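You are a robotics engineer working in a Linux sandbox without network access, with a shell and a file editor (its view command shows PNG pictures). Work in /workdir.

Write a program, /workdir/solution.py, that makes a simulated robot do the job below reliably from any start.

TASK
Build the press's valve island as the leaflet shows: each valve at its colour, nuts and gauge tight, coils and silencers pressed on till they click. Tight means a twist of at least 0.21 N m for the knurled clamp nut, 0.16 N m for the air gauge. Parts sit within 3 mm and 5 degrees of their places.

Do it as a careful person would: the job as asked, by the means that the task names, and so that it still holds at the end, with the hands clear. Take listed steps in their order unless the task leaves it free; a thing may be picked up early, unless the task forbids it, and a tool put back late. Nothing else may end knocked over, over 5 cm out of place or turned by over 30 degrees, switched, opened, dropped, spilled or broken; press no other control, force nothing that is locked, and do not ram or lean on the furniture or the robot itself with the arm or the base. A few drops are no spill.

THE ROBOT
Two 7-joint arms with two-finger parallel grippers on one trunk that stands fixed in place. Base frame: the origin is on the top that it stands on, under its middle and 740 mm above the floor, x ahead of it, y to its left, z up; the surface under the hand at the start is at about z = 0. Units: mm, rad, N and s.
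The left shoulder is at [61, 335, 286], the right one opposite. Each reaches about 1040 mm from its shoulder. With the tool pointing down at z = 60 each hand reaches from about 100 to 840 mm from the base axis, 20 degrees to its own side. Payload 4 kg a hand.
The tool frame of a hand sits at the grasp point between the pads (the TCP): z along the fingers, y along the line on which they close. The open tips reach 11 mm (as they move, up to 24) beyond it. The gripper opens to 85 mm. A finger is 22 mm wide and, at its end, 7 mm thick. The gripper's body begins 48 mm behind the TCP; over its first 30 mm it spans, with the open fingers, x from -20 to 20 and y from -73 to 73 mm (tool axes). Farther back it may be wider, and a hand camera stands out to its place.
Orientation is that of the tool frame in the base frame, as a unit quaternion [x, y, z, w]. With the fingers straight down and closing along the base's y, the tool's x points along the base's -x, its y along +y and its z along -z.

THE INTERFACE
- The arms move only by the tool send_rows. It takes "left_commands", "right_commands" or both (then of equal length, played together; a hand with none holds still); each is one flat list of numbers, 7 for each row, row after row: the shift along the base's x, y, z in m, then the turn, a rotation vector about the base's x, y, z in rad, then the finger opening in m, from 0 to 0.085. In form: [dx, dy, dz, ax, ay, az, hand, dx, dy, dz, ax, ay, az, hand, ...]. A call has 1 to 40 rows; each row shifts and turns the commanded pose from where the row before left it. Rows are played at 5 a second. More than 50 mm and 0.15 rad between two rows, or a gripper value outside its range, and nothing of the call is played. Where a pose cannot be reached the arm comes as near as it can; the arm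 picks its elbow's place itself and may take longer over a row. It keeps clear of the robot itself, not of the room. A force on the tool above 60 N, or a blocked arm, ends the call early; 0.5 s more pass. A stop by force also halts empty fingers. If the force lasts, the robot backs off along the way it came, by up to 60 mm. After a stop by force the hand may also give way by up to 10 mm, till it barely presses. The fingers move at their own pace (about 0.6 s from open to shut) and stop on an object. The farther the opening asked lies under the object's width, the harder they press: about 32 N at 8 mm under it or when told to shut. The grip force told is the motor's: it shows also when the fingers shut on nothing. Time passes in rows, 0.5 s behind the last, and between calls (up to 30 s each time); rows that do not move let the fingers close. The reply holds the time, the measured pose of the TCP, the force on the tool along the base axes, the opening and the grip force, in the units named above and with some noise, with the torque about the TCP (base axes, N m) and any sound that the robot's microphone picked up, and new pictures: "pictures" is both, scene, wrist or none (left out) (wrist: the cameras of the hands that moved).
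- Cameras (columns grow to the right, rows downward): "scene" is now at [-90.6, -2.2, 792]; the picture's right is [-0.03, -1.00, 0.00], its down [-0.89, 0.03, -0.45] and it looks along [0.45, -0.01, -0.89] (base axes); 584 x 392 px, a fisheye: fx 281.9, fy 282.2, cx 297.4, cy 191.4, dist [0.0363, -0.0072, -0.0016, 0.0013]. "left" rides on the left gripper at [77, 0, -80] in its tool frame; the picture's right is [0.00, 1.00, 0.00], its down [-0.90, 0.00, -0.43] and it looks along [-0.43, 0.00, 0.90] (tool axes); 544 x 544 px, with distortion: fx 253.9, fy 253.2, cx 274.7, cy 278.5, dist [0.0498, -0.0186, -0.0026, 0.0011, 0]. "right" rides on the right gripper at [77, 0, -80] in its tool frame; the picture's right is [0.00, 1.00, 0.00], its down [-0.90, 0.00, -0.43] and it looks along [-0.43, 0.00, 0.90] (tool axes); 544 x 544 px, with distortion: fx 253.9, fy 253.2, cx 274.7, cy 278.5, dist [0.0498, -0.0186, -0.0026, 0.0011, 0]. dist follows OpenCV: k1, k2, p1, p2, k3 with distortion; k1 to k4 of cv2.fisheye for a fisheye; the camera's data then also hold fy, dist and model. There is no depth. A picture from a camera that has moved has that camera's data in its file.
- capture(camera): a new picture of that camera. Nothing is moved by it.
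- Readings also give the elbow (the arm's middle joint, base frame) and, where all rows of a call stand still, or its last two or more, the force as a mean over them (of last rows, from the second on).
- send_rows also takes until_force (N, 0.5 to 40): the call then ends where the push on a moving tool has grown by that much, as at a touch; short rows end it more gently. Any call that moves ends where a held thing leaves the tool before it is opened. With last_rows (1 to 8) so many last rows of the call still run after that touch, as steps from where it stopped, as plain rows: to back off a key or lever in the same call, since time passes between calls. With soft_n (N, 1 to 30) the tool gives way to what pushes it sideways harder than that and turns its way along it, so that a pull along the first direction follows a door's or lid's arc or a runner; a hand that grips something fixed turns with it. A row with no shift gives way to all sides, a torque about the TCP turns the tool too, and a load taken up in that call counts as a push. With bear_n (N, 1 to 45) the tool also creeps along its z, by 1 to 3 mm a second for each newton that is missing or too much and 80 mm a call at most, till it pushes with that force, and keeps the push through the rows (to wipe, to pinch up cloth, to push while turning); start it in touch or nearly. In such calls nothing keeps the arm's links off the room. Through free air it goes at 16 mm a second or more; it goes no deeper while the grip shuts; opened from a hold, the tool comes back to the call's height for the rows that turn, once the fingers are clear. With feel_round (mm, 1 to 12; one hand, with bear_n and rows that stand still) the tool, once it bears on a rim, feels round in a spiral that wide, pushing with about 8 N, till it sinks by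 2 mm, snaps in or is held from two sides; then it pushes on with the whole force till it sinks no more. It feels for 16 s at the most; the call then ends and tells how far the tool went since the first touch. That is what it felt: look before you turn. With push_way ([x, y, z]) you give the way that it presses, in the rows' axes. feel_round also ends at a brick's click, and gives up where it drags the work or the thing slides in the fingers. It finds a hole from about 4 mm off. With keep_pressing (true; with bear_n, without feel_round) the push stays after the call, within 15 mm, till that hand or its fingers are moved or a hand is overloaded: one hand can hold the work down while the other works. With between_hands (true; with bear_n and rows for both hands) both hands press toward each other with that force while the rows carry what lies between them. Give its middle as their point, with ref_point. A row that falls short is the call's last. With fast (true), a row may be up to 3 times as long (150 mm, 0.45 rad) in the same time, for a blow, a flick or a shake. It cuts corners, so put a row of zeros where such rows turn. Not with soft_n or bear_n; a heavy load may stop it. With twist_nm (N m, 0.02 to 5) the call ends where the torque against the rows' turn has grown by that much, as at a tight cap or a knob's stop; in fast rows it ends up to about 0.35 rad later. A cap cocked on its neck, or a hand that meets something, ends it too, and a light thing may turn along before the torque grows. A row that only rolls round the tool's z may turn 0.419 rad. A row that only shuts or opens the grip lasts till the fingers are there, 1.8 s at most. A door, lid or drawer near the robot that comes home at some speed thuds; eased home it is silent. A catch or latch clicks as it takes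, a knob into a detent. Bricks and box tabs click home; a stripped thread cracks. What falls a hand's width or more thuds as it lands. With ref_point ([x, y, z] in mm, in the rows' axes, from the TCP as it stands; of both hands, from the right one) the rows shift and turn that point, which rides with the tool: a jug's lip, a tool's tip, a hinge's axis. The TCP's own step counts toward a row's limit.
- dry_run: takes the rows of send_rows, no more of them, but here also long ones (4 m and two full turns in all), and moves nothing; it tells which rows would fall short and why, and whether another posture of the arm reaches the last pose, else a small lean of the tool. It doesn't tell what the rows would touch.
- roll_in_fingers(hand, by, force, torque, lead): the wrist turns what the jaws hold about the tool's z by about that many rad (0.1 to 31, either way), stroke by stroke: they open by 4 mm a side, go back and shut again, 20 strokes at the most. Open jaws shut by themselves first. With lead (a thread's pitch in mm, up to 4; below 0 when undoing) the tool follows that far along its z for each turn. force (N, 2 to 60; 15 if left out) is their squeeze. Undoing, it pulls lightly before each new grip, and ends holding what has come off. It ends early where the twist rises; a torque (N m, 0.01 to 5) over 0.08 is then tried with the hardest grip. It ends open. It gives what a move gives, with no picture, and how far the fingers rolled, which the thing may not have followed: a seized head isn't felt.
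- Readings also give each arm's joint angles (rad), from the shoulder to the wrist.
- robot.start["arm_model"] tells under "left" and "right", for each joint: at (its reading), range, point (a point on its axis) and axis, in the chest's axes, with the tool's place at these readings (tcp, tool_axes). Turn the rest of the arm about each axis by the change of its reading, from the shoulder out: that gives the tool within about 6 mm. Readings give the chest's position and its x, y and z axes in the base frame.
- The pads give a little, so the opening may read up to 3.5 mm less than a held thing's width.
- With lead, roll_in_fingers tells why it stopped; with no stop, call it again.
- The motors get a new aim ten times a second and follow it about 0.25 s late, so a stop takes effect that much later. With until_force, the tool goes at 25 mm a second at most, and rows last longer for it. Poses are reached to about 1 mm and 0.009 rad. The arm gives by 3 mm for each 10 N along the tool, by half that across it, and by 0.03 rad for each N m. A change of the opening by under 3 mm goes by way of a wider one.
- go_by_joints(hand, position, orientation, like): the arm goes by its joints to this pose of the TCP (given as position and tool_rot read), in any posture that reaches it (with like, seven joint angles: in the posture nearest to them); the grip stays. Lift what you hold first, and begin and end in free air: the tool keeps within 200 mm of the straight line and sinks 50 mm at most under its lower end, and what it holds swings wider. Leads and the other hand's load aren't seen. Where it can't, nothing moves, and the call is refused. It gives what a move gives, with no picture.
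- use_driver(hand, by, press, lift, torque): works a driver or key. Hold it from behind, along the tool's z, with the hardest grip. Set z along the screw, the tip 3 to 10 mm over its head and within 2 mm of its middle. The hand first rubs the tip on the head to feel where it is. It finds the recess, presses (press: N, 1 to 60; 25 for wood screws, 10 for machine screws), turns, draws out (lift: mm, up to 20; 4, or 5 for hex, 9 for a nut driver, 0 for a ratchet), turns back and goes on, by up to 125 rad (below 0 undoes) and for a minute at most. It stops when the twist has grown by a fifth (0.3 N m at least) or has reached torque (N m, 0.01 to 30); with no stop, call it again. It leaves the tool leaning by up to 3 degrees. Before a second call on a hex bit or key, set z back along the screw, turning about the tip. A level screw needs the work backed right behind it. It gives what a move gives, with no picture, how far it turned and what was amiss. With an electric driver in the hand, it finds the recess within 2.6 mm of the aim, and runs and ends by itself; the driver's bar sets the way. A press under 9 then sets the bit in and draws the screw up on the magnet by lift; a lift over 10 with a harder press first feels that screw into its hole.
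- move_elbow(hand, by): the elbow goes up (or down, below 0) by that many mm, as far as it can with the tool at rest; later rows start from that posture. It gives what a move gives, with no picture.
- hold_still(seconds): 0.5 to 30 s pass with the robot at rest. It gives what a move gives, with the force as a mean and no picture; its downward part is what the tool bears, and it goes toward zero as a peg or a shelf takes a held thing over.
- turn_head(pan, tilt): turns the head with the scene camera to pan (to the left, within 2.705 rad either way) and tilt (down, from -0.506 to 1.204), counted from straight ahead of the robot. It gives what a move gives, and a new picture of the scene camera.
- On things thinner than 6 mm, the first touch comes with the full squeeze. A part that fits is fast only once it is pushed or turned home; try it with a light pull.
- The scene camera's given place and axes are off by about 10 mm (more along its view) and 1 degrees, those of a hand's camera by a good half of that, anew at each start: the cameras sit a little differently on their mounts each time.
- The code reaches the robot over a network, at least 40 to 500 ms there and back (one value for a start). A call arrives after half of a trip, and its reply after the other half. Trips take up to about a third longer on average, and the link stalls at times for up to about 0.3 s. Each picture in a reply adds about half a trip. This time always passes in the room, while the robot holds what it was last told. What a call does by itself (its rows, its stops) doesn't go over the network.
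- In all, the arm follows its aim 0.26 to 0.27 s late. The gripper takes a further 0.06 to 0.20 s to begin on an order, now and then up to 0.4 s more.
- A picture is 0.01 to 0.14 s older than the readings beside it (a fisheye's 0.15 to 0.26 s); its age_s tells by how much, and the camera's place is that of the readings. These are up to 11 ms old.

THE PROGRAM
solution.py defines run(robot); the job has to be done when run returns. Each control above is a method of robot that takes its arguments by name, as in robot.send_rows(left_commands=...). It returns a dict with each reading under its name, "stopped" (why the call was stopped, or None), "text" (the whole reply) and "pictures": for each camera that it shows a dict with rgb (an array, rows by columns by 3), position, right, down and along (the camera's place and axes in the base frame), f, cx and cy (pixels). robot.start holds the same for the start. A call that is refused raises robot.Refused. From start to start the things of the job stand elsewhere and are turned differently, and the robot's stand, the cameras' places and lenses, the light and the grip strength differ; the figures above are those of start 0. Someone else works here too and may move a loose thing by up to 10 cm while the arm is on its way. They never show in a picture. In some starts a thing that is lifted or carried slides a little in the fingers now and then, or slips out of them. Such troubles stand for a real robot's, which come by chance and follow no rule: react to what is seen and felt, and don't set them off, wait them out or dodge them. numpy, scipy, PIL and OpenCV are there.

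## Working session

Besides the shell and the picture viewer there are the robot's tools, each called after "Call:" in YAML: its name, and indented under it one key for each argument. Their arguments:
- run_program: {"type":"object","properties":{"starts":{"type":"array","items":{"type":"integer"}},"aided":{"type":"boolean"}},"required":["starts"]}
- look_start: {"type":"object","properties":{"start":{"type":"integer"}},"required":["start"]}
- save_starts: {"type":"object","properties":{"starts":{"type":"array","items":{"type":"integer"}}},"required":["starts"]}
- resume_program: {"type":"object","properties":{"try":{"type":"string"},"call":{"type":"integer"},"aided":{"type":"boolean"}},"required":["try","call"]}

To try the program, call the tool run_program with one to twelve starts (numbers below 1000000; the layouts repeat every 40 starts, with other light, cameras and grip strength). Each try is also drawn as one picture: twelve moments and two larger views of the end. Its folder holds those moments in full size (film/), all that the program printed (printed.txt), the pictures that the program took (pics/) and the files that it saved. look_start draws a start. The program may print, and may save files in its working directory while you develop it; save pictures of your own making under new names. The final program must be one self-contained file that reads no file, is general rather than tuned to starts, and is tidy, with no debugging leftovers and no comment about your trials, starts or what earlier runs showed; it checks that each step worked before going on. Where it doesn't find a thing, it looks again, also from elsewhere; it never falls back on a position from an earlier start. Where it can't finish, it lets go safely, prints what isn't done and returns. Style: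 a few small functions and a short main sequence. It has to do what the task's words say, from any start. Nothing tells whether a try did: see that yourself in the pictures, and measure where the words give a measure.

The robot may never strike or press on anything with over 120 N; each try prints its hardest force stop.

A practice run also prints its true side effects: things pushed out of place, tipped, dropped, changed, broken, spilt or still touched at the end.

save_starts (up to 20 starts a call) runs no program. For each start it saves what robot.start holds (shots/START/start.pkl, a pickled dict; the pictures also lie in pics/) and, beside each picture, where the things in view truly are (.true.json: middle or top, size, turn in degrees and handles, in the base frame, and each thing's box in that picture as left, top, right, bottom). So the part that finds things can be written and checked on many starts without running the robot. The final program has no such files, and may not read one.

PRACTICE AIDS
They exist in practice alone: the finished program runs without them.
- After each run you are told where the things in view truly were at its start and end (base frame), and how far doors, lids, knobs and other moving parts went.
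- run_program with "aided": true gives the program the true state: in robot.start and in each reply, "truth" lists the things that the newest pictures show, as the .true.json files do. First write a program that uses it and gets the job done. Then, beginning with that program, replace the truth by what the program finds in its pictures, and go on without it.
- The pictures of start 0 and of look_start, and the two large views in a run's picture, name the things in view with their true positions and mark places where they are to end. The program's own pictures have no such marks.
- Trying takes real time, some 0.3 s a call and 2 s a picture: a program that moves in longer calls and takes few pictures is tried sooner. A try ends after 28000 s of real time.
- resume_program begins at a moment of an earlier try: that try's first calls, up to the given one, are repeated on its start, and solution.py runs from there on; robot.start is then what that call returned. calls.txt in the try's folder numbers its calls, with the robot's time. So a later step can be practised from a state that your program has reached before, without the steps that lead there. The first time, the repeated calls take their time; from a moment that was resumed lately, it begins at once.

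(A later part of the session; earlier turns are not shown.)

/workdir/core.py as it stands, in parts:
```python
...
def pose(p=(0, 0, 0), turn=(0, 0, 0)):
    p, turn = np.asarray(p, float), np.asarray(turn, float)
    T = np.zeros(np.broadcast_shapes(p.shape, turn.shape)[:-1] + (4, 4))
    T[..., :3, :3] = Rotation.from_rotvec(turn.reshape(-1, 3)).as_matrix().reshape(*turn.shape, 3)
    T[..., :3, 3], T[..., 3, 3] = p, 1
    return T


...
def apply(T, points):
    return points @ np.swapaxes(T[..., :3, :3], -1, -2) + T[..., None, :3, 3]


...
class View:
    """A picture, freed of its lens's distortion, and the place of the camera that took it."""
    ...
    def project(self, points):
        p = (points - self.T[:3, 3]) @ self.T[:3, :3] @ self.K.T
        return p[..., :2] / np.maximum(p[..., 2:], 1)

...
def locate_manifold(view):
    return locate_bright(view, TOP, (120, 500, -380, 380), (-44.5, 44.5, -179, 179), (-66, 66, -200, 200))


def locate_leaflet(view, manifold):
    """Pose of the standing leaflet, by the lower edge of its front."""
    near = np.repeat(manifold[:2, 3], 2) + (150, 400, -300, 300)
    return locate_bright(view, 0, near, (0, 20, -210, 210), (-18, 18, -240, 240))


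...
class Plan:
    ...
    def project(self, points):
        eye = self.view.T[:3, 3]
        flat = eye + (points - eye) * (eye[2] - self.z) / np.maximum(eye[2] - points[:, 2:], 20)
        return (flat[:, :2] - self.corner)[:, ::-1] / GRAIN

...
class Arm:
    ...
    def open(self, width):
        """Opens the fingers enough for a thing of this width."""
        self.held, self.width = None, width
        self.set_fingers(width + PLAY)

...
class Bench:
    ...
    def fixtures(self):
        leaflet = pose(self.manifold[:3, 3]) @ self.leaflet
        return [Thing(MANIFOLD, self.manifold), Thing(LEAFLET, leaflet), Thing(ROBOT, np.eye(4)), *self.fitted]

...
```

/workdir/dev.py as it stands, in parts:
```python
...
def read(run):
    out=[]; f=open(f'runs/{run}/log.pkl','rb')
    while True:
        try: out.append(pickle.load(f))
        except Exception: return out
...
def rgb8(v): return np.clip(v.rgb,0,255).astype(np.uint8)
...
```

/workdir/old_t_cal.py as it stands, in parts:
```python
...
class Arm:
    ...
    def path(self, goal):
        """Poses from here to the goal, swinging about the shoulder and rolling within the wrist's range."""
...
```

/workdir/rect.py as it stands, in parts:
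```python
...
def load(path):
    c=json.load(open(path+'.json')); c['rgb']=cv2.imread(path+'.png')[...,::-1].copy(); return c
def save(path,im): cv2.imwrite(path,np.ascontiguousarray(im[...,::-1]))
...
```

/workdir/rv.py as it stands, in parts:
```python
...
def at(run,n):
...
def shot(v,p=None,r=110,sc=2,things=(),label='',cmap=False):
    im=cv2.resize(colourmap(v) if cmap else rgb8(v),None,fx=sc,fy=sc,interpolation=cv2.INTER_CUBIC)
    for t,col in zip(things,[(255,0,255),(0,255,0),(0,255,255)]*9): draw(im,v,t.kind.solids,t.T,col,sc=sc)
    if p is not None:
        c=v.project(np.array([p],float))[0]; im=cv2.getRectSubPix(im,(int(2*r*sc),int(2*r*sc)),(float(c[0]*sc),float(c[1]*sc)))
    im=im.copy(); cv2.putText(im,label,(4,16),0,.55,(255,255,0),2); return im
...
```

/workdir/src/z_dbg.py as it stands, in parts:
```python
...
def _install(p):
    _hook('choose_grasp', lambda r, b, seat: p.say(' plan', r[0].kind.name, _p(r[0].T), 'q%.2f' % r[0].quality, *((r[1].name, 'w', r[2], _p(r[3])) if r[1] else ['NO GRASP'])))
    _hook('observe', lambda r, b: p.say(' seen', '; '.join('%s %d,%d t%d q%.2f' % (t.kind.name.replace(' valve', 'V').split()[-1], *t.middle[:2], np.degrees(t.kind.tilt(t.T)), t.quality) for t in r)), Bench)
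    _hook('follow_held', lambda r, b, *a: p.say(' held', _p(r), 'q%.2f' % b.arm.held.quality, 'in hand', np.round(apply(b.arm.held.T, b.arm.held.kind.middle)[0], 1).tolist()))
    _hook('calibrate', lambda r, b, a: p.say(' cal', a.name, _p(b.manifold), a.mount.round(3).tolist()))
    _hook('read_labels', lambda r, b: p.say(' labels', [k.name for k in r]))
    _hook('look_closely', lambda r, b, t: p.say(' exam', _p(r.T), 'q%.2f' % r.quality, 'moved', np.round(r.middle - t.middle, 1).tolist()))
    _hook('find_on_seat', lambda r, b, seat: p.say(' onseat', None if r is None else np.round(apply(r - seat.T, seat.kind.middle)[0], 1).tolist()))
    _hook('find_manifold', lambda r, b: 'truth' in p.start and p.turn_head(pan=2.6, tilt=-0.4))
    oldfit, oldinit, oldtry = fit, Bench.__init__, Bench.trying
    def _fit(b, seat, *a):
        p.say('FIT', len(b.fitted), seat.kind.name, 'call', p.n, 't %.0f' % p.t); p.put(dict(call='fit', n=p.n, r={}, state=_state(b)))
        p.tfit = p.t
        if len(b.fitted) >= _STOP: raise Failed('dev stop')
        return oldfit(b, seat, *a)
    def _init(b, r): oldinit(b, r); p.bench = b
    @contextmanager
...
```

```bash
cd /workdir && cat pv.py rv.py | head -70; python3 pv.py 022_start69 393 405 3
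```

```text
"pv.py RUN from to cols [r] : all pictures between calls, around the named/nearest thing"
from rv import *
run,a,z,cols=sys.argv[1],*map(int,sys.argv[2:5]); r=int(sys.argv[5]) if len(sys.argv)>5 else 90; word=sys.argv[6] if len(sys.argv)>6 else ''; ims=[]
for l in read(run):
    if l['call']=='fit' or not a<=l['n']<=z or not l['r'].get('pictures'): continue
    b,v=at_l(l); arm=b.arm; p=S.apply(arm.T,np.array([0,0,20.]))[0]
    near=sorted([t for t in v.truth if word in t['name']],key=lambda t:np.linalg.norm(t['centre']-p))[:1]
    print(l['n'],l['stack'][-3],[(t['name'],t['centre'],t['yaw'],t['tilt']) for t in near])
    th=[S.Thing(arm.held.kind,arm.T@arm.held.T)] if arm.held else [t for t in b.loose if near and np.linalg.norm(t.middle-near[0]['centre'])<30]
    ims.append(shot(v,np.array(near[0]['centre'],float) if near and word else p,r=r,sc=1560/cols/2/r,things=th,label=str(l['n'])))
save('pics/m.png',mont(ims[:20],cols))
"review pictures of a run: python3 rv.py RUN cols n n n ... (call numbers)"
import core as S, numpy as np, sys, cv2
from dev import *
from scipy.spatial.transform import Rotation
np.set_printoptions(suppress=True,linewidth=200,precision=1)
KINDS={k.name:k for k in S.PARTS+[S.RACK]}
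def des(t): return t and S.Thing(KINDS[t[0]],*t[1:])
_logs={}
def entry(run,n):
    if run not in _logs: _logs[run]={l['n']:l for l in read(run) if l['call']!='fit'}
    return _logs[run][n]
def at(run,n):
    "bench and view at picture call n"
    l=entry(run,n); d=l['state']; b=fakebench(S); r=l['r']
    b.manifold,b.leaflet,b.rack,b.arm=d['manifold'],d['leaflet'],des(d['rack']),b.arms[d['arm']]
    b.loose,b.fitted=[des(t) for t in d['loose']],[des(t) for t in d['fitted']]
    for a,x in zip(b.arms,d['arms']): a.mount,a.opening,a.width,a.held=*x[:3],des(x[3]); a.note(r)
    a=b.arm; v=S.read_colours(S.View(r['pictures'][a.name],a.T,a.gap,a.mount),b.manifold,b.fixtures); v.truth=r.get('truth') or []
    b.look=lambda: v
    return b,v
def shot(v,p=None,r=110,sc=2,things=(),label='',cmap=False):
    im=cv2.resize(colourmap(v) if cmap else rgb8(v),None,fx=sc,fy=sc,interpolation=cv2.INTER_CUBIC)
    for t,col in zip(things,[(255,0,255),(0,255,0),(0,255,255)]*9): draw(im,v,t.kind.solids,t.T,col,sc=sc)
    if p is not None:
        c=v.project(np.array([p],float))[0]; im=cv2.getRectSubPix(im,(int(2*r*sc),int(2*r*sc)),(float(c[0]*sc),float(c[1]*sc)))
    im=im.copy(); cv2.putText(im,label,(4,16),0,.55,(255,255,0),2); return im
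if __name__=='__main__':
    run=sys.argv[1]; ims=[]
    for n in map(int,sys.argv[3:]):
        b,v=at(run,n); a=b.arm; near=sorted(v.truth,key=lambda t:np.linalg.norm(t['centre']-a.T[:3,3]))[:1]
        print(n,[(t['name'],t['centre'],t['yaw'],t['tilt']) for t in near])
        ims.append(shot(v,S.apply(a.T,np.array([0,0,25.]))[0],things=[S.Thing(a.held.kind,a.T@a.held.T)] if a.held else [],label=str(n)))
    save('pics/m.png',mont(ims,int(sys.argv[2])))
def data(why,pat='*'):
    import glob,pickle
    for f in sorted(glob.glob(f'ds/{pat}.{why}')):
        for l in pickle.load(open(f,'rb')): yield l
def at_l(l):
    _logs['_']={0:l}; return at('_',0)
393 observe []
397 look_closely []
405 observe []
```

View /workdir/pics/m.png

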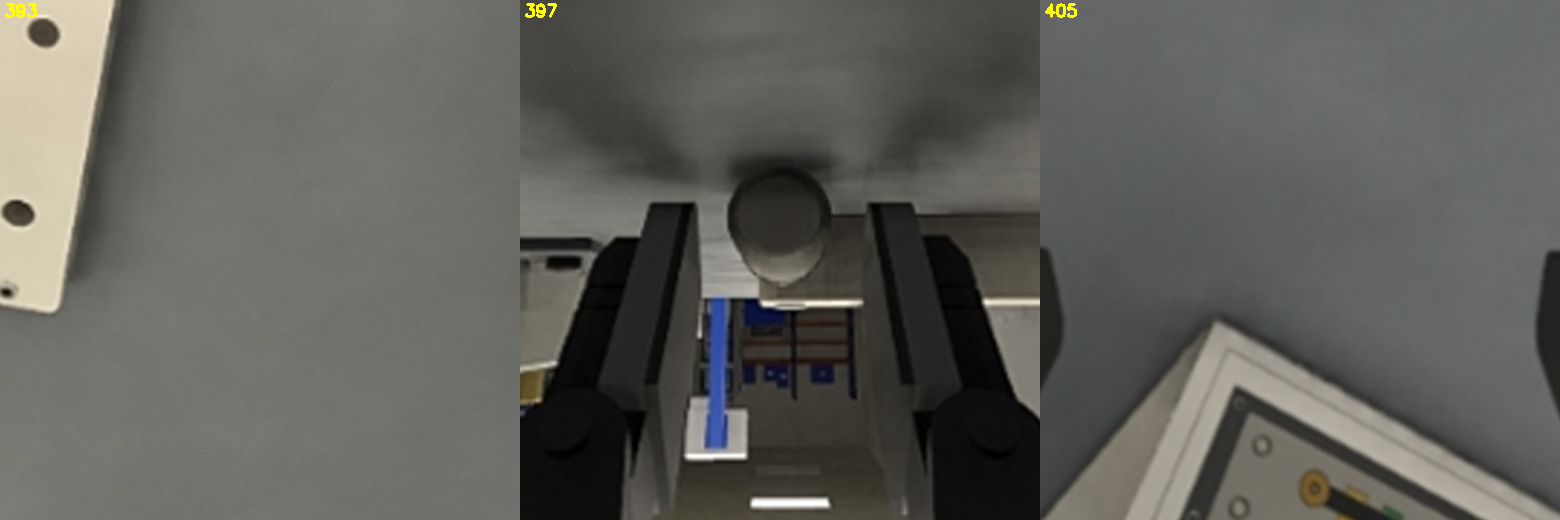

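```bash
cd /workdir && cat src/d_models.py
```

```text
# ---------------------------------------------------------------- shapes of the things

YELLOW, RED, GREEN, BLUE, BLACK, WHITE, PALE, HOLE, GREY, SHINY, DARK, ANY = range(12)


@dataclass(eq=False)
class Solid:
    """A convex piece of one colour: a lower and an upper outline."""
    low: np.ndarray
    high: np.ndarray
    colour: int = GREY

    def __post_init__(self):
        self.corners = np.r_[self.low, self.high]
        self.middle = self.corners.mean(0)

    def skin(self, spacing):
        """Points all over the surface."""
        def between(a, b):
            return np.linspace(a, b, int(norm(a - b, axis=-1).max() / spacing) + 2).reshape(-1, 3)
        low, high = (between(r, np.roll(r, 1, 0)) for r in (self.low, self.high))
        points = np.r_[between(low, high), between(low, low.mean(0) + 0 * low), between(high, high.mean(0) + 0 * high)]
        return points[np.unique(np.round((points - self.middle) / spacing * 1.2), axis=0, return_index=True)[1]]


def prism(outline, z0, z1, colour, at):
    low, high = (np.c_[outline + at, np.full(len(outline), z)] for z in (z0, z1))
    return Solid(low, high, colour)


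def box(x, y, z0, z1, colour=GREY, at=(0, 0)):
    return prism(np.array([(-x, -y), (x, -y), (x, y), (-x, y)]) / 2, z0, z1, colour, at)


def rod(diameter, z0, z1, colour=GREY, at=(0, 0)):
    angles = np.arange(24) * pi / 12
    return prism(np.c_[np.cos(angles), np.sin(angles)] * diameter / 2, z0, z1, colour, at)


def spots(diameter, z, places, colour=HOLE):
    return [rod(diameter, z, z, colour, at) for at in places]


def fingertip(gap):
    """How far the fingertips reach beyond the TCP at this opening."""
    return np.sqrt(57.15 ** 2 - (gap / 2 - 4.9) ** 2) - 32


def finger_solids(gap):
    """The gripper as its own camera sees it, in the tool's frame."""
    tip, solids = fingertip(gap), [box(44, 76, -100, -52)]
    for side in (-1, 1):
        y = side * gap / 2
        solids += [box(24, 15, tip - 39, tip + 1, at=(0, y + side * 7)),
                   Solid(box(40, 72, -90, -90, at=(0, side * 40)).low,
                         box(36, 36, tip - 39, tip - 39, at=(0, y + side * 17)).low)]
    return solids


PLAY = 10.0


@cache
def hand_skin(width):
    """Points on the fingers, swept from this width to PLAY more, and points on the rest of the hand."""
    tip, wide = fingertip(width), width + PLAY
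    fingers = [box(22, PLAY / 2 + thick, tip - to, tip - since, at=(0, side * (width / 2 + PLAY / 4 + thick / 2)))
               for side in (-1, 1) for thick, since, to in ((7.5, 0, 6), (13, 6, 40))]
    body = [box(32, wide + 60, tip - 58, tip - 42), box(34, 132, -92, tip - 58), box(92, 76, -160, -85, at=(-9, 0)),
            box(96, 84, -175, -82, at=(48, 0)), rod(92, -340, -160)]
    return np.concatenate([s.skin(5) for s in fingers]), np.concatenate([s.skin(17) for s in body])


@dataclass(eq=False)
class Hold:
    """A way to pinch a thing: along which of its axes, at what height and over what width.

    The fingertips go at most deepest beyond a point that lies short of the thing's axis."""
    axis: str
    height: float
    width: float
    deepest: float = 12
    short: float = 0

    def __post_init__(self):
        closing = {"x": turned("z", pi / 2), "y": np.eye(4), "z": turned("x", pi / 2)}[self.axis]
        pads = [(0, depth) for depth in (12, 9, 6, 4, 3) if depth <= self.deepest] + [(-6, 5), (6, 5)]
        aside, depth, face, lean, flip = np.array([(*pad, *angles) for pad in pads for angles in product(
            np.arange(4) * pi / 2, radians(np.arange(-60, 61, 15)), (0, pi))]).T
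        tips = np.c_[aside - 11 * np.sin(lean), 0 * aside, 11 * abs(np.sin(lean)) - depth + self.short]
        self.grasps = (pose((0, 0, self.height)) @ closing @ turned("y", face) @ pose(tips) @ turned("y", lean)
                       @ DOWN @ turned("z", flip) @ pose((0, 0, -fingertip(self.width))))
        self.costs = 4 / depth + abs(aside) / 6 + abs(lean) / 2
        self.straight = (aside == 0) & (face == 0) & (abs(lean) < 0.01)


@dataclass(eq=False)
class Kind:
    """A sort of thing. Its frame: z up from its foot.

    tilts: how it can rest (degrees about x and y); toppling: tilts from which it falls onto its foot; folds: how
    often it looks the same in a full turn; even: it is the same upside down."""
    name: str
    solids: list
    tilts: tuple = ((0, 0),)
    folds: int = 1
    holds: tuple = ()
    stride: float = 15
    even: bool = False
    toppling: tuple = ()

    def __post_init__(self):
        self.corners = np.concatenate([s.corners for s in self.solids])
        self.colours = np.array([ANY] + [s.colour for s in self.solids])
        self.middle = (self.corners.min(0) + self.corners.max(0)) / 2
        self.half = self.corners.max(0) - self.middle
        self.radius = norm(self.corners - self.middle, axis=1).max()
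        self.ways = np.array([self.rested(pose(turn=radians((*tilt, 0))) @ pose(-self.middle))
                              for tilt in self.tilts + self.toppling])
        self.twins = turned("z", np.arange(self.folds) * 2 * pi / self.folds)
        self.flip = pose(self.middle) @ turned("x", pi) @ pose(-self.middle)
        if self.even:
            self.twins = np.r_[self.twins, self.twins @ self.flip]

    def twin(self, T, like):
        """Of the poses that leave the thing as it is at T, the one that is turned most like the other."""
        return max(T @ self.twins, key=lambda twin: np.sum(twin[:3, :3] * like[:3, :3]))

    def apart(self, a, b):
        """Distance and angle between two poses of the thing."""
        b = self.twin(b, a)
        angle = norm(step(a, b)[3:]) if self.folds < 24 else np.arccos(np.clip(a[:3, 2] @ b[:3, 2], -1, 1))
        return norm(apply(a - b, self.middle)), angle

    def tilt(self, T):
        return np.arccos(np.clip(abs(T[..., 2, 2]) if self.even else T[..., 2, 2], -1, 1))

    def rested(self, T, z=0.0):
        return raised(T, z - apply(T, self.corners)[:, 2].min())

    def rests(self):
        """The ways it can rest on the table, with its middle over the origin."""
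        for way in self.ways[:len(self.tilts)]:
            span = 360 if abs(way[2, 2]) < 0.99 and not self.even else 360 / self.folds
            yield from turned("z", radians(np.arange(0, span, self.stride))) @ way


def valve(name, colour):
    solids = [box(21.2, 55.2, 0, 11), box(21.2, 55.2, 11, 28, colour), rod(8.4, 28, 47.6, GREY, (0, 14))]
    tilts = ((0, 0), (0, 90), (0, -90), (90, 0), (-90, 0), (158, 0))
    return Kind(name + " valve", solids, tilts, 1, (Hold("y", 19, 56), Hold("x", 19, 22)))


def round_part(name, solids, *holds, tilts=(0, 90, 180)):
    return Kind(name, solids, tuple((0, tilt) for tilt in tilts), 24, holds)


PLATE_HOLES, STUD_HOLES = [(0, y) for y in range(-20, 21, 10)], ((-100, 0), (100, 0))
PLATE = Kind("throttle plate", [box(21.5, 55.5, 0, 12, YELLOW), *spots(5.2, 12.1, PLATE_HOLES),
                                *spots(5.2, -0.1, PLATE_HOLES)],
             ((0, 0), (0, 90), (90, 0)), 2,
             (Hold("y", 6, 56), Hold("x", 6, 22), Hold("z", 6, 12), Hold("y", 10.5, 56, 3)), even=True)
VALVES = {RED: valve("red", RED), GREEN: valve("green", GREEN), BLUE: valve("blue", BLUE),
          YELLOW: valve("yellow", YELLOW)}
BAR = Kind("clamp bar", [box(224, 18, 0, 10, BLACK), *spots(9, 10.1, STUD_HOLES, ANY),
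                         *spots(9, -0.1, STUD_HOLES, ANY)],
           ((0, 0), (90, 0)), 2, (Hold("y", 5, 18), Hold("z", 5, 10, 3, 6)), stride=4, even=True, toppling=((45, 0),))
NUT = round_part("clamp nut", [rod(16, 0, 4.4, YELLOW), rod(27.4, 4.4, 14, YELLOW), *spots(8.6, 14.1, [0]),
                               *spots(8.6, -0.1, [0])], Hold("y", 9, 28, 6), Hold("z", 7, 14))
COIL = round_part("coil", [rod(22, 0, 24, BLACK), rod(10.6, 24.1, 32, SHINY), *spots(8.6, 32.1, [0], BLACK)],
                  Hold("y", 16, 22), Hold("z", 16, 32))
SILENCER = round_part("silencer", [rod(7, 0, 13.5, BLACK), rod(15.5, 13.5, 19.5, BLACK), rod(15.5, 19.5, 46, PALE),
                                   rod(14, 47, 47, WHITE)], Hold("y", 33, 16), Hold("z", 23.5, 47))
GAUGE = round_part("air gauge", [rod(8, 0, 8, YELLOW), rod(15, 8, 15.9, YELLOW), rod(38, 16, 16, DARK),
                                 rod(39, 16, 35, BLACK), rod(36.4, 36.1, 36.1, WHITE)],
                   Hold("y", 27, 40, 6), Hold("z", 18, 36), tilts=(0, 45, 90, 180))
PARTS = [PLATE, *VALVES.values(), BAR, NUT, COIL, SILENCER, GAUGE]

RACK = Kind("rack", [box(37, 180, 0, 17.9), box(37, 180, 18, 18, WHITE)], folds=2, stride=5)
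RACK_HOLES = [(SILENCER, (0, 65, 4)), (SILENCER, (0, 15, 4)), (GAUGE, (0, -50, 10))]
LEAFLET = Kind("leaflet", [box(213 - 0.73 * z, 436, z, z + 15, at=(94.5 + 0.145 * z, 0)) for z in range(0, 270, 15)])
ROBOT = Kind("robot", [rod(104, 0, 150), box(90, 64, 0, 800, at=(-25, 0)),
                       *(rod(96, 0, 700, at=(60, y)) for y in (-330, 330))])
STATIONS, STUDS = (60, 20, -20, -60), ((-14, 100), (-14, -100))
GAUGE_PORT, FITTINGS = (0, 154.7), ((25, -157.7), (-25, -157.7))
DECK = box(89, 358, TOP, TOP + 16)
MANIFOLD = Kind("manifold", [
    box(112, 420, 0, 6), box(89, 358, 6, TOP, WHITE), box(14, 134, 10, 26, at=(52, 0)), rod(18, TOP, 44, at=GAUGE_PORT),
    *(rod(7, TOP, 96, at=at) for at in STUDS), *(rod(14, TOP, 50, at=at) for at in FITTINGS),
    *(rod(4, TOP, 55, at=at) for at in product((-20, 20), STATIONS))])


@dataclass(eq=False)
class Thing:
    kind: Kind
    T: np.ndarray
    quality: float = 1.0
    gain: float = 0.0
    shown: float = 1.0
    certain: bool = False

    @property
    def merit(self):
        return self.gain * self.quality * (1.1 if self.kind.tilt(self.T) < 0.3 else 1)

    @property
    def middle(self):
        return apply(self.T, self.kind.middle)[0]

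    def overlaps(self, other):
        return self.contains(other.middle) or other.contains(self.middle)

    def contains(self, point):
        margin = (4, 4, 20 if self.kind is RACK else 4)
        return (abs(apply(inv(self.T), point) - self.kind.middle) < self.kind.half + margin).all()
```

```bash
cd /workdir && awk '/^FIT/{on=($2==10)} on' runs/022_start49/log.txt | grep "^ plan\|^ seen\|TROUBLE\|PIC\|FIT" | cut -c1-190 | head -36; grep -B0 -A0 "^ seen" runs/022_start49/log.txt | head -9 | cut -c1-260
```

```text
FIT 10 clamp nut call 377 t 1172
 plan clamp nut (367.7 -481.9 0.1 y0 t0) q0.98 right w 28 (367.7 -481.9 27.5 y30 t-0)
   #383 1189s r look.look n2  (367.3 -481.8 149.3 y30 t-0) F[-1, 0, 0] g38.3  PIC
 seen nut 384,-362 t0 q0.99; coil 95,-586 t0 q1.00
 plan clamp nut (384.2 -362.4 0.1 y0 t0) q0.99 right w 28 (384.2 -362.4 27.5 y-150 t-0)
   #385 1205s r look.look n2  (384.2 -362.5 149.1 y-150 t-0) F[0, 0, 0] g38.3  PIC
 seen silencer 272,-447 t89 q0.88; nut 368,-481 t0 q0.93; nut 384,-362 t0 q0.88
 plan clamp nut (368.0 -481.3 0.1 y0 t0) q0.93 right w 28 (368.0 -481.3 27.5 y-165 t-0)
   #387 1211s r look.look n2  (368.3 -481.3 149.1 y-165 t-0) F[0, 0, 1] g38.3  PIC
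 seen coil 328,-674 t0 q1.00; nut 384,-362 t0 q0.99; silencer 272,-447 t89 q0.87; nut 368,-481 t0 q0.89; silencer 272,-499 t0 q0.99
 plan clamp nut (384.0 -362.2 0.1 y0 t0) q0.99 right w 28 (384.0 -362.2 27.5 y-150 t-0)
   #389 1218s r look.look n2  (384.0 -361.8 149.3 y-150 t-0) F[0, 0, 0] g38.3  PIC
 seen silencer 272,-447 t89 q0.88; nut 367,-481 t0 q0.98; nut 384,-361 t0 q0.90
 plan clamp nut (367.9 -481.0 0.1 y0 t0) q0.98 right w 28 (367.9 -481.0 27.5 y-165 t-0)
   #391 1224s r look.look n2  (367.5 -481.2 149.5 y-165 t-0) F[0, 0, 0] g38.3  PIC
 seen coil 328,-674 t0 q1.00; silencer 272,-447 t89 q0.88; nut 383,-362 t0 q1.00; nut 367,-481 t0 q0.91; silencer 271,-499 t0 q1.00
 plan clamp nut (383.9 -362.1 0.1 y0 t0) q1.00 right w 28 (383.9 -362.1 27.5 y-150 t-0)
   #393 1231s r look.look n2  (383.9 -362.6 149.6 y-150 t-0) F[1, 0, -1] g38.3  PIC
 seen silencer 272,-447 t89 q0.89; nut 368,-481 t0 q0.93; nut 384,-361 t0 q0.90
 plan clamp nut (368.2 -481.1 0.1 y0 t0) q0.93 right w 28 (368.2 -481.1 27.5 y-165 t-0)
   #395 1237s r look.look n2  (368.0 -481.2 149.8 y-165 t-0) F[0, 0, -1] g38.3  PIC
 seen coil 328,-674 t0 q0.98; silencer 272,-447 t89 q0.88; nut 384,-362 t0 q1.00; nut 368,-481 t0 q0.88; silencer 272,-499 t0 q1.00
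 plan clamp nut (384.1 -362.4 0.1 y0 t0) q1.00 right w 28 (384.1 -362.4 27.5 y-150 t-0)
   #397 1244s r look.look n2  (384.3 -362.4 149.1 y-150 t-0) F[0, 0, 2] g38.3  PIC
 seen silencer 272,-447 t89 q0.89; nut 367,-481 t0 q0.93; nut 384,-362 t0 q0.89
TROUBLE Failed it is not where it seemed to be
 plan clamp nut (367.8 -481.3 0.1 y0 t0) q0.93 right w 28 (367.8 -481.3 27.5 y-165 t-0)
   #399 1251s r look.look n2  (368.1 -481.4 149.5 y-165 t-0) F[0, 0, 0] g38.3  PIC
 seen coil 328,-675 t0 q0.98; silencer 272,-448 t89 q0.89; nut 384,-362 t0 q1.00; nut 368,-481 t0 q0.89; silencer 271,-499 t0 q1.00
 plan clamp nut (384.1 -362.4 0.1 y0 t0) q1.00 right w 28 (384.1 -362.4 27.5 y-150 t-0)
   #401 1257s r look.look n2  (383.7 -362.5 149.6 y-150 t-0) F[-1, -1, 0] g38.3  PIC
 seen silencer 272,-447 t89 q0.89; nut 367,-481 t0 q0.96; nut 383,-362 t0 q0.90
 plan clamp nut (367.8 -481.2 0.1 y0 t0) q0.96 right w 28 (367.8 -481.2 27.5 y-165 t-0)
   #403 1264s r look.look n2  (368.2 -481.1 149.1 y-165 t-0) F[1, 0, 0] g38.3  PIC
 seen coil 328,-674 t0 q1.00; silencer 272,-447 t89 q0.89; nut 384,-362 t0 q1.00; nut 368,-481 t0 q0.89; silencer 272,-499 t0 q1.00
 plan clamp nut (384.3 -362.2 0.1 y0 t0) q1.00 right w 28 (384.3 -362.2 27.5 y-150 t-0)
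 seen plate 78,151 t0 q1.00; plate 61,69 t0 q0.98; greenV 135,278 t0 q0.93; blueV 259,156 t0 q0.96; yellowV 353,146 t0 q0.96; redV 266,44 t0 q0.79
--
 seen bar 464,208 t0 q0.97; plate 349,-93 t0 q1.00; redV 260,50 t0 q0.90; blueV 259,156 t0 q0.92; yellowV 353,146 t0 q0.99
--
 seen plate 78,151 t0 q0.99; plate 98,-169 t0 q1.00; greenV 136,278 t0 q0.93; plate 350,-94 t0 q1.00; redV 261,49 t0 q0.96
--
 seen bar 465,208 t0 q0.99; redV 261,50 t0 q0.96; yellowV 354,146 t0 q1.00; plate 350,-93 t0 q1.00; blueV 260,156 t0 q0.91; nut 383,-362 t0 q0.96
--
 seen redV 261,48 t0 q0.98; plate 62,67 t0 q0.99; blueV 260,154 t0 q0.91; greenV 136,276 t0 q0.97; plate 79,149 t0 q0.92; plate 98,-169 t0 q1.00; silencer 272,-448 t89 q0.81
```

```bash
cd /workdir && awk '/^FIT/{on=($2==15)} on' runs/022_start62/log.txt | grep "^ plan\|^ seen\|TROUBLE\|PIC\|FIT\|force\|nudge\|REFUSED" | cut -c1-170 | head -50; grep -n "force on\|stopped by\|N;" runs/022_start62/log.txt | cut -c1-250
```

```text
FIT 15 coil call 499 t 1887
   #502 1893s l look.look n2  (263.2 12.4 260.2 y45 t-0) F[0, 0, 0] g85.1  PIC
 seen silencer 354,-269 t0 q0.76; silencer 415,-235 t0 q0.95; coil 220,-162 t89 q0.92; coil 234,-126 t89 q0.72
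 plan coil (229.5 -141.6 45.0 y71 t90) q0.72 right w 22 (231.2 -118.0 67.2 y63 t-33)
   #507 1916s r look.look n2  (271.9 -163.9 164.7 y135 t-0) F[0, 0, 0] g84.6  PIC
 seen silencer 354,-269 t0 q0.77; silencer 415,-236 t0 q0.98
 plan coil (229.5 -141.6 45.0 y71 t90) q0.36 right w 22 (231.2 -118.0 67.2 y63 t-33)
   #508 1920s r look.look n2  (271.9 -163.9 164.7 y135 t-0) F[1, 0, 0] g84.6  PIC
 seen silencer 354,-269 t0 q0.78; silencer 415,-236 t0 q0.97
 plan coil (224.7 -147.0 11.0 y-105 t90) q0.92 left w 22 (218.7 -169.1 34.0 y-105 t-30)
   #514 1939s l look.look n2  (220.6 -109.1 140.1 y-90 t-0) F[1, 0, -1] g85.1  PIC
 seen 
 plan coil (224.7 -147.0 11.0 y-105 t90) q0.92 left w 22 (218.7 -169.1 34.0 y-105 t-30)
   #516 1950s l look.look n2  (183.1 -199.8 140.0 y45 t-0) F[0, 0, -1] g85.1  PIC
 seen 
 plan coil (224.7 -147.0 11.0 y-105 t90) q0.92 left w 22 (218.7 -169.1 34.0 y-105 t-30)
   #518 1966s l look.look n2  (271.2 -148.7 139.7 y-165 t-0) F[0, 0, 1] g85.1  PIC
 seen silencer 354,-269 t0 q0.82
 plan coil (224.7 -147.0 11.0 y-105 t90) q0.92 left w 22 (218.7 -169.1 34.0 y-105 t-30)
   #520 1978s l look.look n2  (174.3 -136.1 140.0 y-30 t-0) F[-1, 0, 1] g85.1  PIC
 seen 
 plan coil (224.7 -147.0 11.0 y-105 t90) q0.92 left w 22 (218.7 -169.1 34.0 y-105 t-30)
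   #522 1987s l look.look n2  (206.5 -213.3 140.0 y75 t-0) F[1, 1, 0] g85.1  PIC
 seen silencer 354,-269 t0 q0.83
 plan coil (224.7 -147.0 11.0 y-105 t90) q0.92 left w 22 (218.7 -169.1 34.0 y-105 t-30)
   #524 2002s l look.look n2  (246.9 -116.5 139.9 y-120 t-0) F[0, 0, 0] g85.1  PIC
 seen 
TROUBLE Failed it is not where it seemed to be
   #526 2007s l look.look n2  (282.2 -106.9 260.0 y-165 t-0) F[1, 0, 0] g85.1  PIC
 seen silencer 354,-269 t0 q0.82; silencer 415,-235 t0 q0.97
   #528 2011s l look.look n2  (390.1 -67.3 260.3 y-165 t-0) F[0, -1, 0] g85.1  PIC
 seen silencer 354,-269 t0 q0.73; silencer 415,-235 t0 q0.99
   #530 2015s l look.look n2  (150.5 -67.0 260.0 y-165 t-0) F[0, 0, 1] g85.1  PIC
 seen silencer 354,-269 t0 q0.84
   #532 2020s l look.look n2  (390.0 -240.8 248.5 y-165 t-15) F[0, 0, -1] g85.1  PIC
 seen silencer 354,-270 t0 q0.78; silencer 415,-235 t0 q0.96
   #535 2026s l look.look n2  (151.2 -249.6 251.2 y180 t-15) F[0, 0, 1] g85.1  PIC
 seen silencer 354,-269 t0 q0.86; silencer 415,-236 t0 q0.98
   #537 2032s l look.look n2  (390.2 172.7 259.4 y-165 t-0) F[0, -1, 0] g85.1  PIC
 seen 
   #539 2038s l look.look n2  (46.1 -132.9 235.8 y-163 t-21) F[1, -1, 1] g85.1  PIC
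 seen 
   #542 2046s l look.look n2  (150.5 172.4 260.2 y-165 t-0) F[0, 0, 0] g85.1  PIC
 seen 
   #547 2063s r look.look n2  (621.5 -77.2 260.0 y180 t-0) F[0, -1, 0] g84.6  PIC
 seen 
   REFUSED go_by_joints it found no way there; nothing moved [-88.0, -23.0, 340.0] [2.0, 0.1, -0.0, 1.7, 0.0, 1.4, 2.0]
   REFUSED go_by_joints it found no way there; nothing moved [-88.0, -23.0, 340.0] [2.0, 0.1, -0.0, 1.7, 0.0, 1.4, 2.0]
   REFUSED go_by_joints it found no way there; nothing moved [-24.0, -0.0, 340.0] [1.8, 0.1, -0.0, 1.7, 0.0, 1.4, 2.0]
TROUBLE Blocked the robot refused: it found no way there; nothing moved
```

```bash
cd /workdir && cat > pf.py <<'P'
"pf.py RUN cols (x,y,z) r n... : pictures around a point"
from rv import *
run,cols,p,r=sys.argv[1],int(sys.argv[2]),eval(sys.argv[3]),int(sys.argv[4]); ims=[]
for n in map(int,sys.argv[5:]):
    b,v=at(run,n); ims.append(shot(v,p,r=r,sc=1500/cols/2/r,label=str(n)))
save('pics/m.png',mont(ims,cols))
P
python3 pf.py 022_start62 4 "(224,-150,19)" 80 502 507 514 516 518 520 522 524; grep -n "force stop\|stopped on its way\|above 60\|blocked" runs/022_start62/log.txt | cut -c1-250; grep -n -B4 "stopped on its way" runs/022_start62/log.txt | cut -c1-220; awk '/^FIT/{on=($2==12)} on' runs/022_start62/log.txt | grep "^ plan\|^ seen\|TROUBLE\|FIT" | cut -c1-170 | head -14
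```

```text
861:TROUBLE Blocked the arm stopped on its way
1029:TROUBLE Blocked the arm stopped on its way
857- seen silencer 668,244 t89 q0.58
858-   #617 2337s l travel.swing n0  (390.5 249.7 340.4 y-120 t-0) F[-1, 0, 0] g85.0 q[0.2, 0.1, -0.0, 1.7, 0.0, 1.4, 1.9] 
859-   #618 2339s l travel.swing n0  (398.1 371.1 340.0 y-110 t-0) F[0, -1, 0] g85.0 q[0.0, 0.1, 0.1, 1.7, -0.0, 1.4, 2.1] 
860-   #619 2342s l travel.swing n0  (682.0 325.6 186.6 y-107 t-18) F[-8, 1, 5] g83.3 q[-0.2, 0.8, -0.0, 1.1, -0.3, 1.2, 2.1] adings are from after the stop); the commanded pose is now the measured one['stops so far: 1, 
861:TROUBLE Blocked the arm stopped on its way
--
1025- seen silencer 714,52 t0 q0.64
1026-   #738 2738s l travel.swing n0  (394.5 265.6 339.9 y-165 t-0) F[0, 0, 0] g85.1 q[0.1, 0.1, -0.1, 1.7, 0.0, 1.4, 2.7] ['stops so far: 1, the hardest at 64 N']
1027-   #739 2742s l travel.swing n0  (395.0 271.3 339.6 y-108 t-0) F[0, 0, 0] g85.1 q[0.2, 0.1, 0.0, 1.7, 0.0, 1.4, 1.7] ['stops so far: 1, the hardest at 64 N']
1028-   #740 2745s l travel.swing n0  (701.2 149.6 205.3 y-107 t-16) F[-9, 3, 5] g83.6 q[0.1, 0.8, -0.0, 0.9, -0.2, 1.3, 1.7] adings are from after the stop); the commanded pose is now the measured one['stops so far: 2, 
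1029:TROUBLE Blocked the arm stopped on its way
FIT 12 clamp nut call 337 t 1372
FIT 12 coil call 344 t 1425
 plan coil (189.1 -189.0 0.0 y0 t0) q0.99 left w 22 (189.1 -189.0 28.8 y180 t-0)
 seen coil 175,-353 t0 q1.00; coil 114,-245 t0 q1.00; coil 189,-189 t0 q1.00
 plan coil (189.8 -189.3 0.0 y0 t0) q1.00 left w 22 (189.8 -189.3 28.8 y180 t-0)
TROUBLE Lost it slipped out of the fingers
TROUBLE Failed it does not sit right
 seen coil 114,-245 t0 q1.00; coil 233,-228 t0 q1.00
 seen coil 114,-245 t0 q1.00; coil 233,-228 t0 q1.00
 seen coil 233,-228 t0 q0.99; silencer 415,-235 t0 q0.96
 seen 
 seen silencer 415,-235 t0 q0.92; coil 175,-353 t0 q1.00; coil 114,-245 t0 q1.00; coil 233,-229 t0 q1.00
 seen coil 114,-246 t0 q0.92
 seen 
```

View /workdir/pics/m.png

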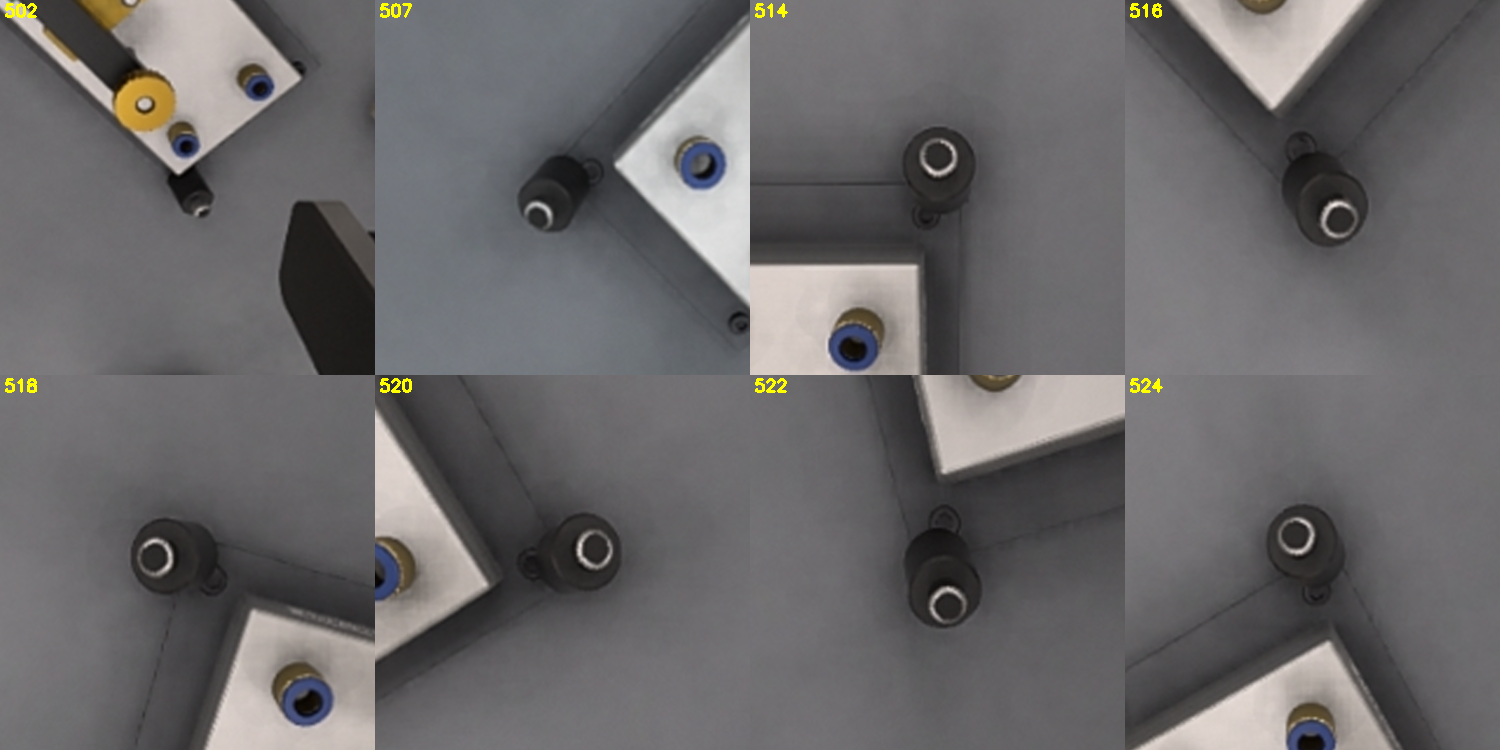

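```bash
cd /workdir && python3 - <<'P'
from rv import *
import json,glob
for s in (40,42,43,47,49,51,56,57,62,66,67,69):
    d=[l for l in read('022_start%d'%s) if l['call']=='fit'][0]['state']
    T=S.pose(d['manifold'][:3,3])@d['leaflet']; mid=S.apply(T,np.array([100.,0,0]))[0]
    tr=[t for f in glob.glob('shots/%d/pics/*.true.json'%(s%40)) for t in json.load(open(f))['things'] if t['name']=='leaflet']
    print(s,mid,round(np.degrees(np.arctan2(T[1,0],T[0,0]))),[(t['centre'],t['yaw']) for t in tr][:1])
P
sed -n 850,866p runs/022_start62/log.txt | cut -c1-150; cat src/c_cal.py | sed -n 1,40p
```

```text
40 [641.8 -96.5   0. ] -3 []
42 [654.2 -58.6   0. ] -1 []
43 [642.1 -20.2   0. ] 2 []
47 [663.1   0.    0. ] 2 []
49 [ 547.1 -201.6    0. ] 1 []
51 [666.1  93.6   0. ] 1 []
56 [571. -97.   0.] -1 []
57 [596.9 115.5   0. ] -2 []
62 [551.6  27.1   0. ] -3 []
66 [644.6  65.    0. ] -3 []
67 [666.   27.2   0. ] 1 []
69 [625.8 110.6   0. ] 9 []
 seen 
   #612 2315s l travel.swing n0  (157.1 646.5 260.0 y-30 t-0) F[0, 0, 0] g85.0 q[-1.2, 0.1, 0.1, 1.9, -0.0, 1.1, 1.8] 
   #613 2316s l look.look n2  (157.5 646.5 260.1 y-30 t-0) F[0, 0, 0] g85.0  PIC
 seen 
   #614 2320s l travel.swing n0  (499.8 579.3 283.8 y-75 t-0) F[1, 1, 0] g85.0 q[-0.5, 0.5, -0.0, 1.3, 0.0, 1.4, 1.8] 
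   #615 2323s l travel.swing n0  (676.8 179.3 260.2 y-120 t-0) F[-1, -1, 0] g85.0 q[0.2, 0.9, -0.0, 0.7, 0.0, 1.6, 1.9] 
   #616 2324s l look.look n2  (676.8 180.0 260.0 y-120 t-0) F[-1, 0, 0] g85.0  PIC
 seen silencer 668,244 t89 q0.58
   #617 2337s l travel.swing n0  (390.5 249.7 340.4 y-120 t-0) F[-1, 0, 0] g85.0 q[0.2, 0.1, -0.0, 1.7, 0.0, 1.4, 1.9] 
   #618 2339s l travel.swing n0  (398.1 371.1 340.0 y-110 t-0) F[0, -1, 0] g85.0 q[0.0, 0.1, 0.1, 1.7, -0.0, 1.4, 2.1] 
   #619 2342s l travel.swing n0  (682.0 325.6 186.6 y-107 t-18) F[-8, 1, 5] g83.3 q[-0.2, 0.8, -0.0, 1.1, -0.3, 1.2, 2.1] adings are from after the st
TROUBLE Blocked the arm stopped on its way
   #620 2346s l travel.swing n0  (179.0 424.3 259.8 y-75 t-0) F[1, 1, 0] g85.1 q[-0.6, -0.3, 0.1, 2.3, 0.0, 1.2, 2.0] ['stops so far: 1, the hardest a
   #621 2347s l look.look n2  (179.4 424.3 259.8 y-75 t-0) F[-1, 0, 0] g85.1 ['stops so far: 1, the hardest at 64 N'] PIC
 seen 
   #622 2354s l travel.swing n0  (403.2 174.1 260.3 y-45 t-0) F[1, 1, 1] g85.1 q[0.4, 0.2, -0.0, 1.8, 0.0, 1.2, 0.4] ['stops so far: 1, the hardest at
   #623 2355s l look.look n2  (403.2 174.1 260.2 y-45 t-0) F[1, 0, 1] g85.1 ['stops so far: 1, the hardest at 64 N'] PIC


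# ---------------------------------------------------------------- the manifold and the cameras' mounts

TOP = 34.0
PORTS = grid((-10, 0, 10), (-60, -20, 20, 60), (TOP,)).reshape(-1, 3)


def locate_bright(view, z, near, shape, rim):
    """Pose of a bright, level rectangle on the dark table, within the bounds near (x from, to, y from, to).

    shape: its bounds in its own frame; rim: the bounds of what is compared."""
    def within(bounds, points):
        return np.float32(((points > bounds[::2]) & (points < bounds[1::2])).all(-1))

    half = np.ceil(np.abs(rim)[[0, 2]] / 3 + (rim[3] / 6, 4)) * 3
    points = level_grid(*(np.arange(near[2 * k] - half[k], near[2 * k + 1] + half[k], 3) for k in (0, 1)), z)
    image = np.log(view.sample(view.grey, points).clip(0) + 5)
    offsets = level_grid(*(np.arange(-h, h + 1, 3) for h in half), 0)
    fits = []
    for angle in radians(np.arange(-24, 24.1, 1)):
        local = offsets @ turned("z", angle)[:3, :2]
        fits.append((*best_match(image, within(shape, local), within(rim, local)), angle))
    quality, i, j, angle = max(fits)
    return pose((*points[i, j, :2], 0), (0, 0, angle)) if quality > 0.6 else None


def locate_manifold(view):
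    return locate_bright(view, TOP, (120, 500, -380, 380), (-44.5, 44.5, -179, 179), (-66, 66, -200, 200))


def locate_leaflet(view, manifold):
    """Pose of the standing leaflet, by the lower edge of its front."""
    near = np.repeat(manifold[:2, 3], 2) + (150, 400, -300, 300)
    return locate_bright(view, 0, near, (0, 20, -210, 210), (-18, 18, -240, 240))


def see_ports(view, manifold, reach):
    """The manifold's air ports that a picture shows clearly, each with its pixel."""
    points = level_grid(np.arange(-20 - reach, 20 + reach, 0.5), np.arange(-70 - reach, 70 + reach, 0.5), TOP)
```

```bash
cd /workdir && python3 - <<'P'
from rv import *
ims=[]
for n in (616,737):
    ns=[l['n'] for l in read('022_start62') if l['call']!='fit' and l['r'].get('pictures') and l['n']<=n]
    b,v=at('022_start62',ns[-1]); im=shot(v,None,sc=1.4,things=[b.fixtures[1]],label=str(ns[-1])); ims.append(im); print(ns[-1],b.arm.T[:3,3])
save('pics/m.png',mont(ims,2))
P
```

```text
616 [676.8 180.  260. ]
737 [649.5 217.9 260.1]
```

View /workdir/pics/m.png

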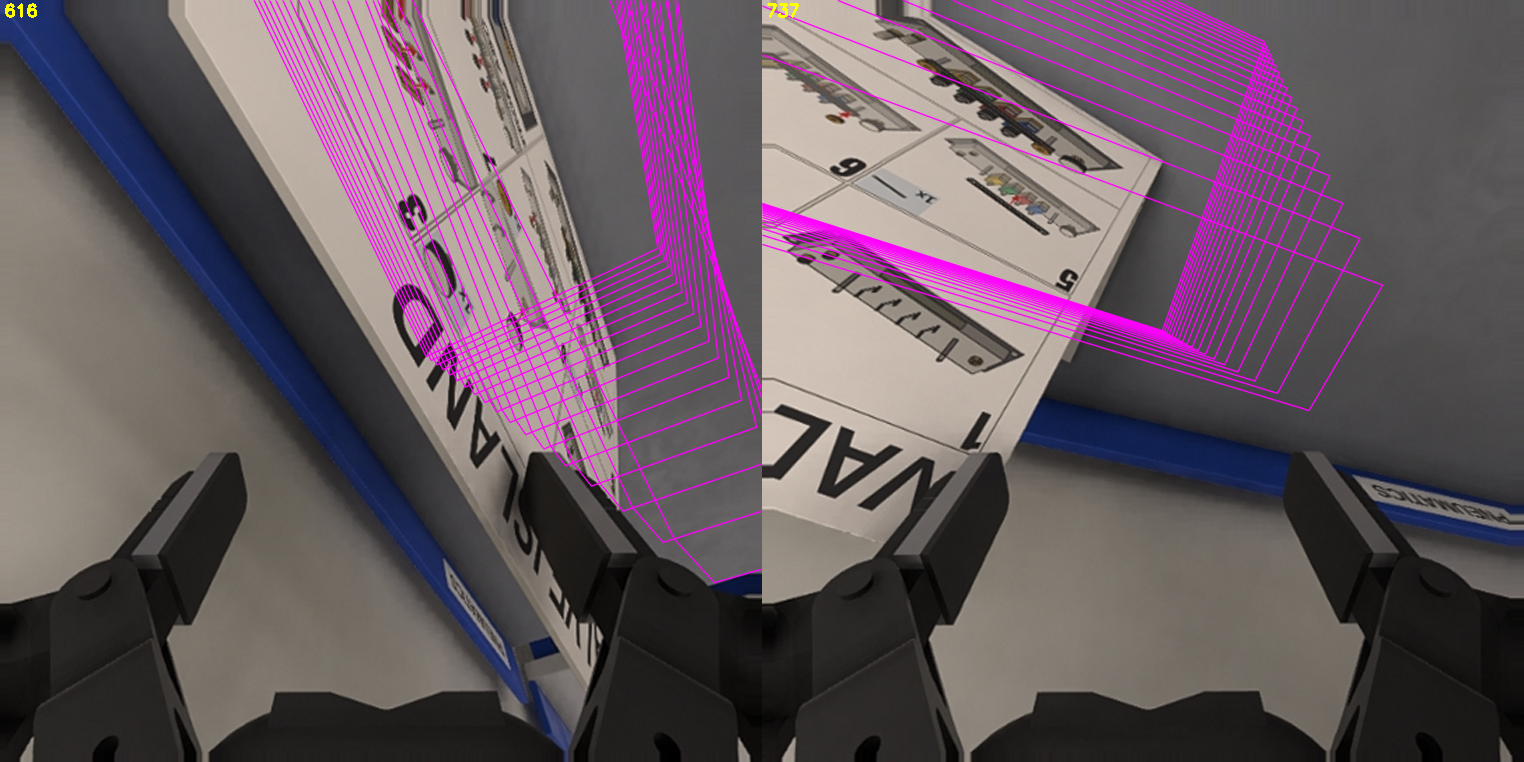

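```bash
cd /workdir && cat > t50.py <<'P'
"leaflet overlay on head pictures"
from rv import *
import glob,pickle,os
if not os.path.exists('heads.pkl'):
    H={}
    for d in sorted(glob.glob('runs/0[12]*_start*')):
        run=d[5:]
        if not os.path.exists(d+'/log.pkl') or run[:3] not in ('018','019','021','022'): continue
        try:
            with open(d+'/log.pkl','rb') as f:
                pic=None
                for k in range(140):
                    l=pickle.load(f)
                    if l['call']=='turn_head' and pic is None: pic=l['r']['pictures']['scene']
                    if l['call']=='fit': H[run]=(pic,l['state']['manifold']); break
        except Exception as e: print(run,e)
    pickle.dump(H,open('heads.pkl','wb'))
H=pickle.load(open('heads.pkl','rb'))
if __name__=='__main__':
    ims=[]
    for run,(pic,M) in H.items():
        if not any(w in run for w in sys.argv[1:]): continue
        v=S.View(pic); m=S.locate_manifold(v); L=S.locate_leaflet(v,m)
        im=cv2.resize(rgb8(v),None,fx=2,fy=2,interpolation=cv2.INTER_CUBIC)
        pts=np.array([(0,-210,0),(0,210,0),(135,210,265),(135,-210,265)],float)
        cv2.polylines(im,[np.int32(2*v.project(S.apply(L,pts)))],True,(255,0,255),1)
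        im=im[0:480,230:960].copy(); cv2.putText(im,run,(4,16),0,.55,(255,255,0),2); ims.append(cv2.resize(im,None,fx=.53,fy=.53,interpolation=cv2.INTER_AREA))
    print(len(H)); save('pics/m.png',mont(ims,4))
P
python3 t50.py 022
```

```text
48
```

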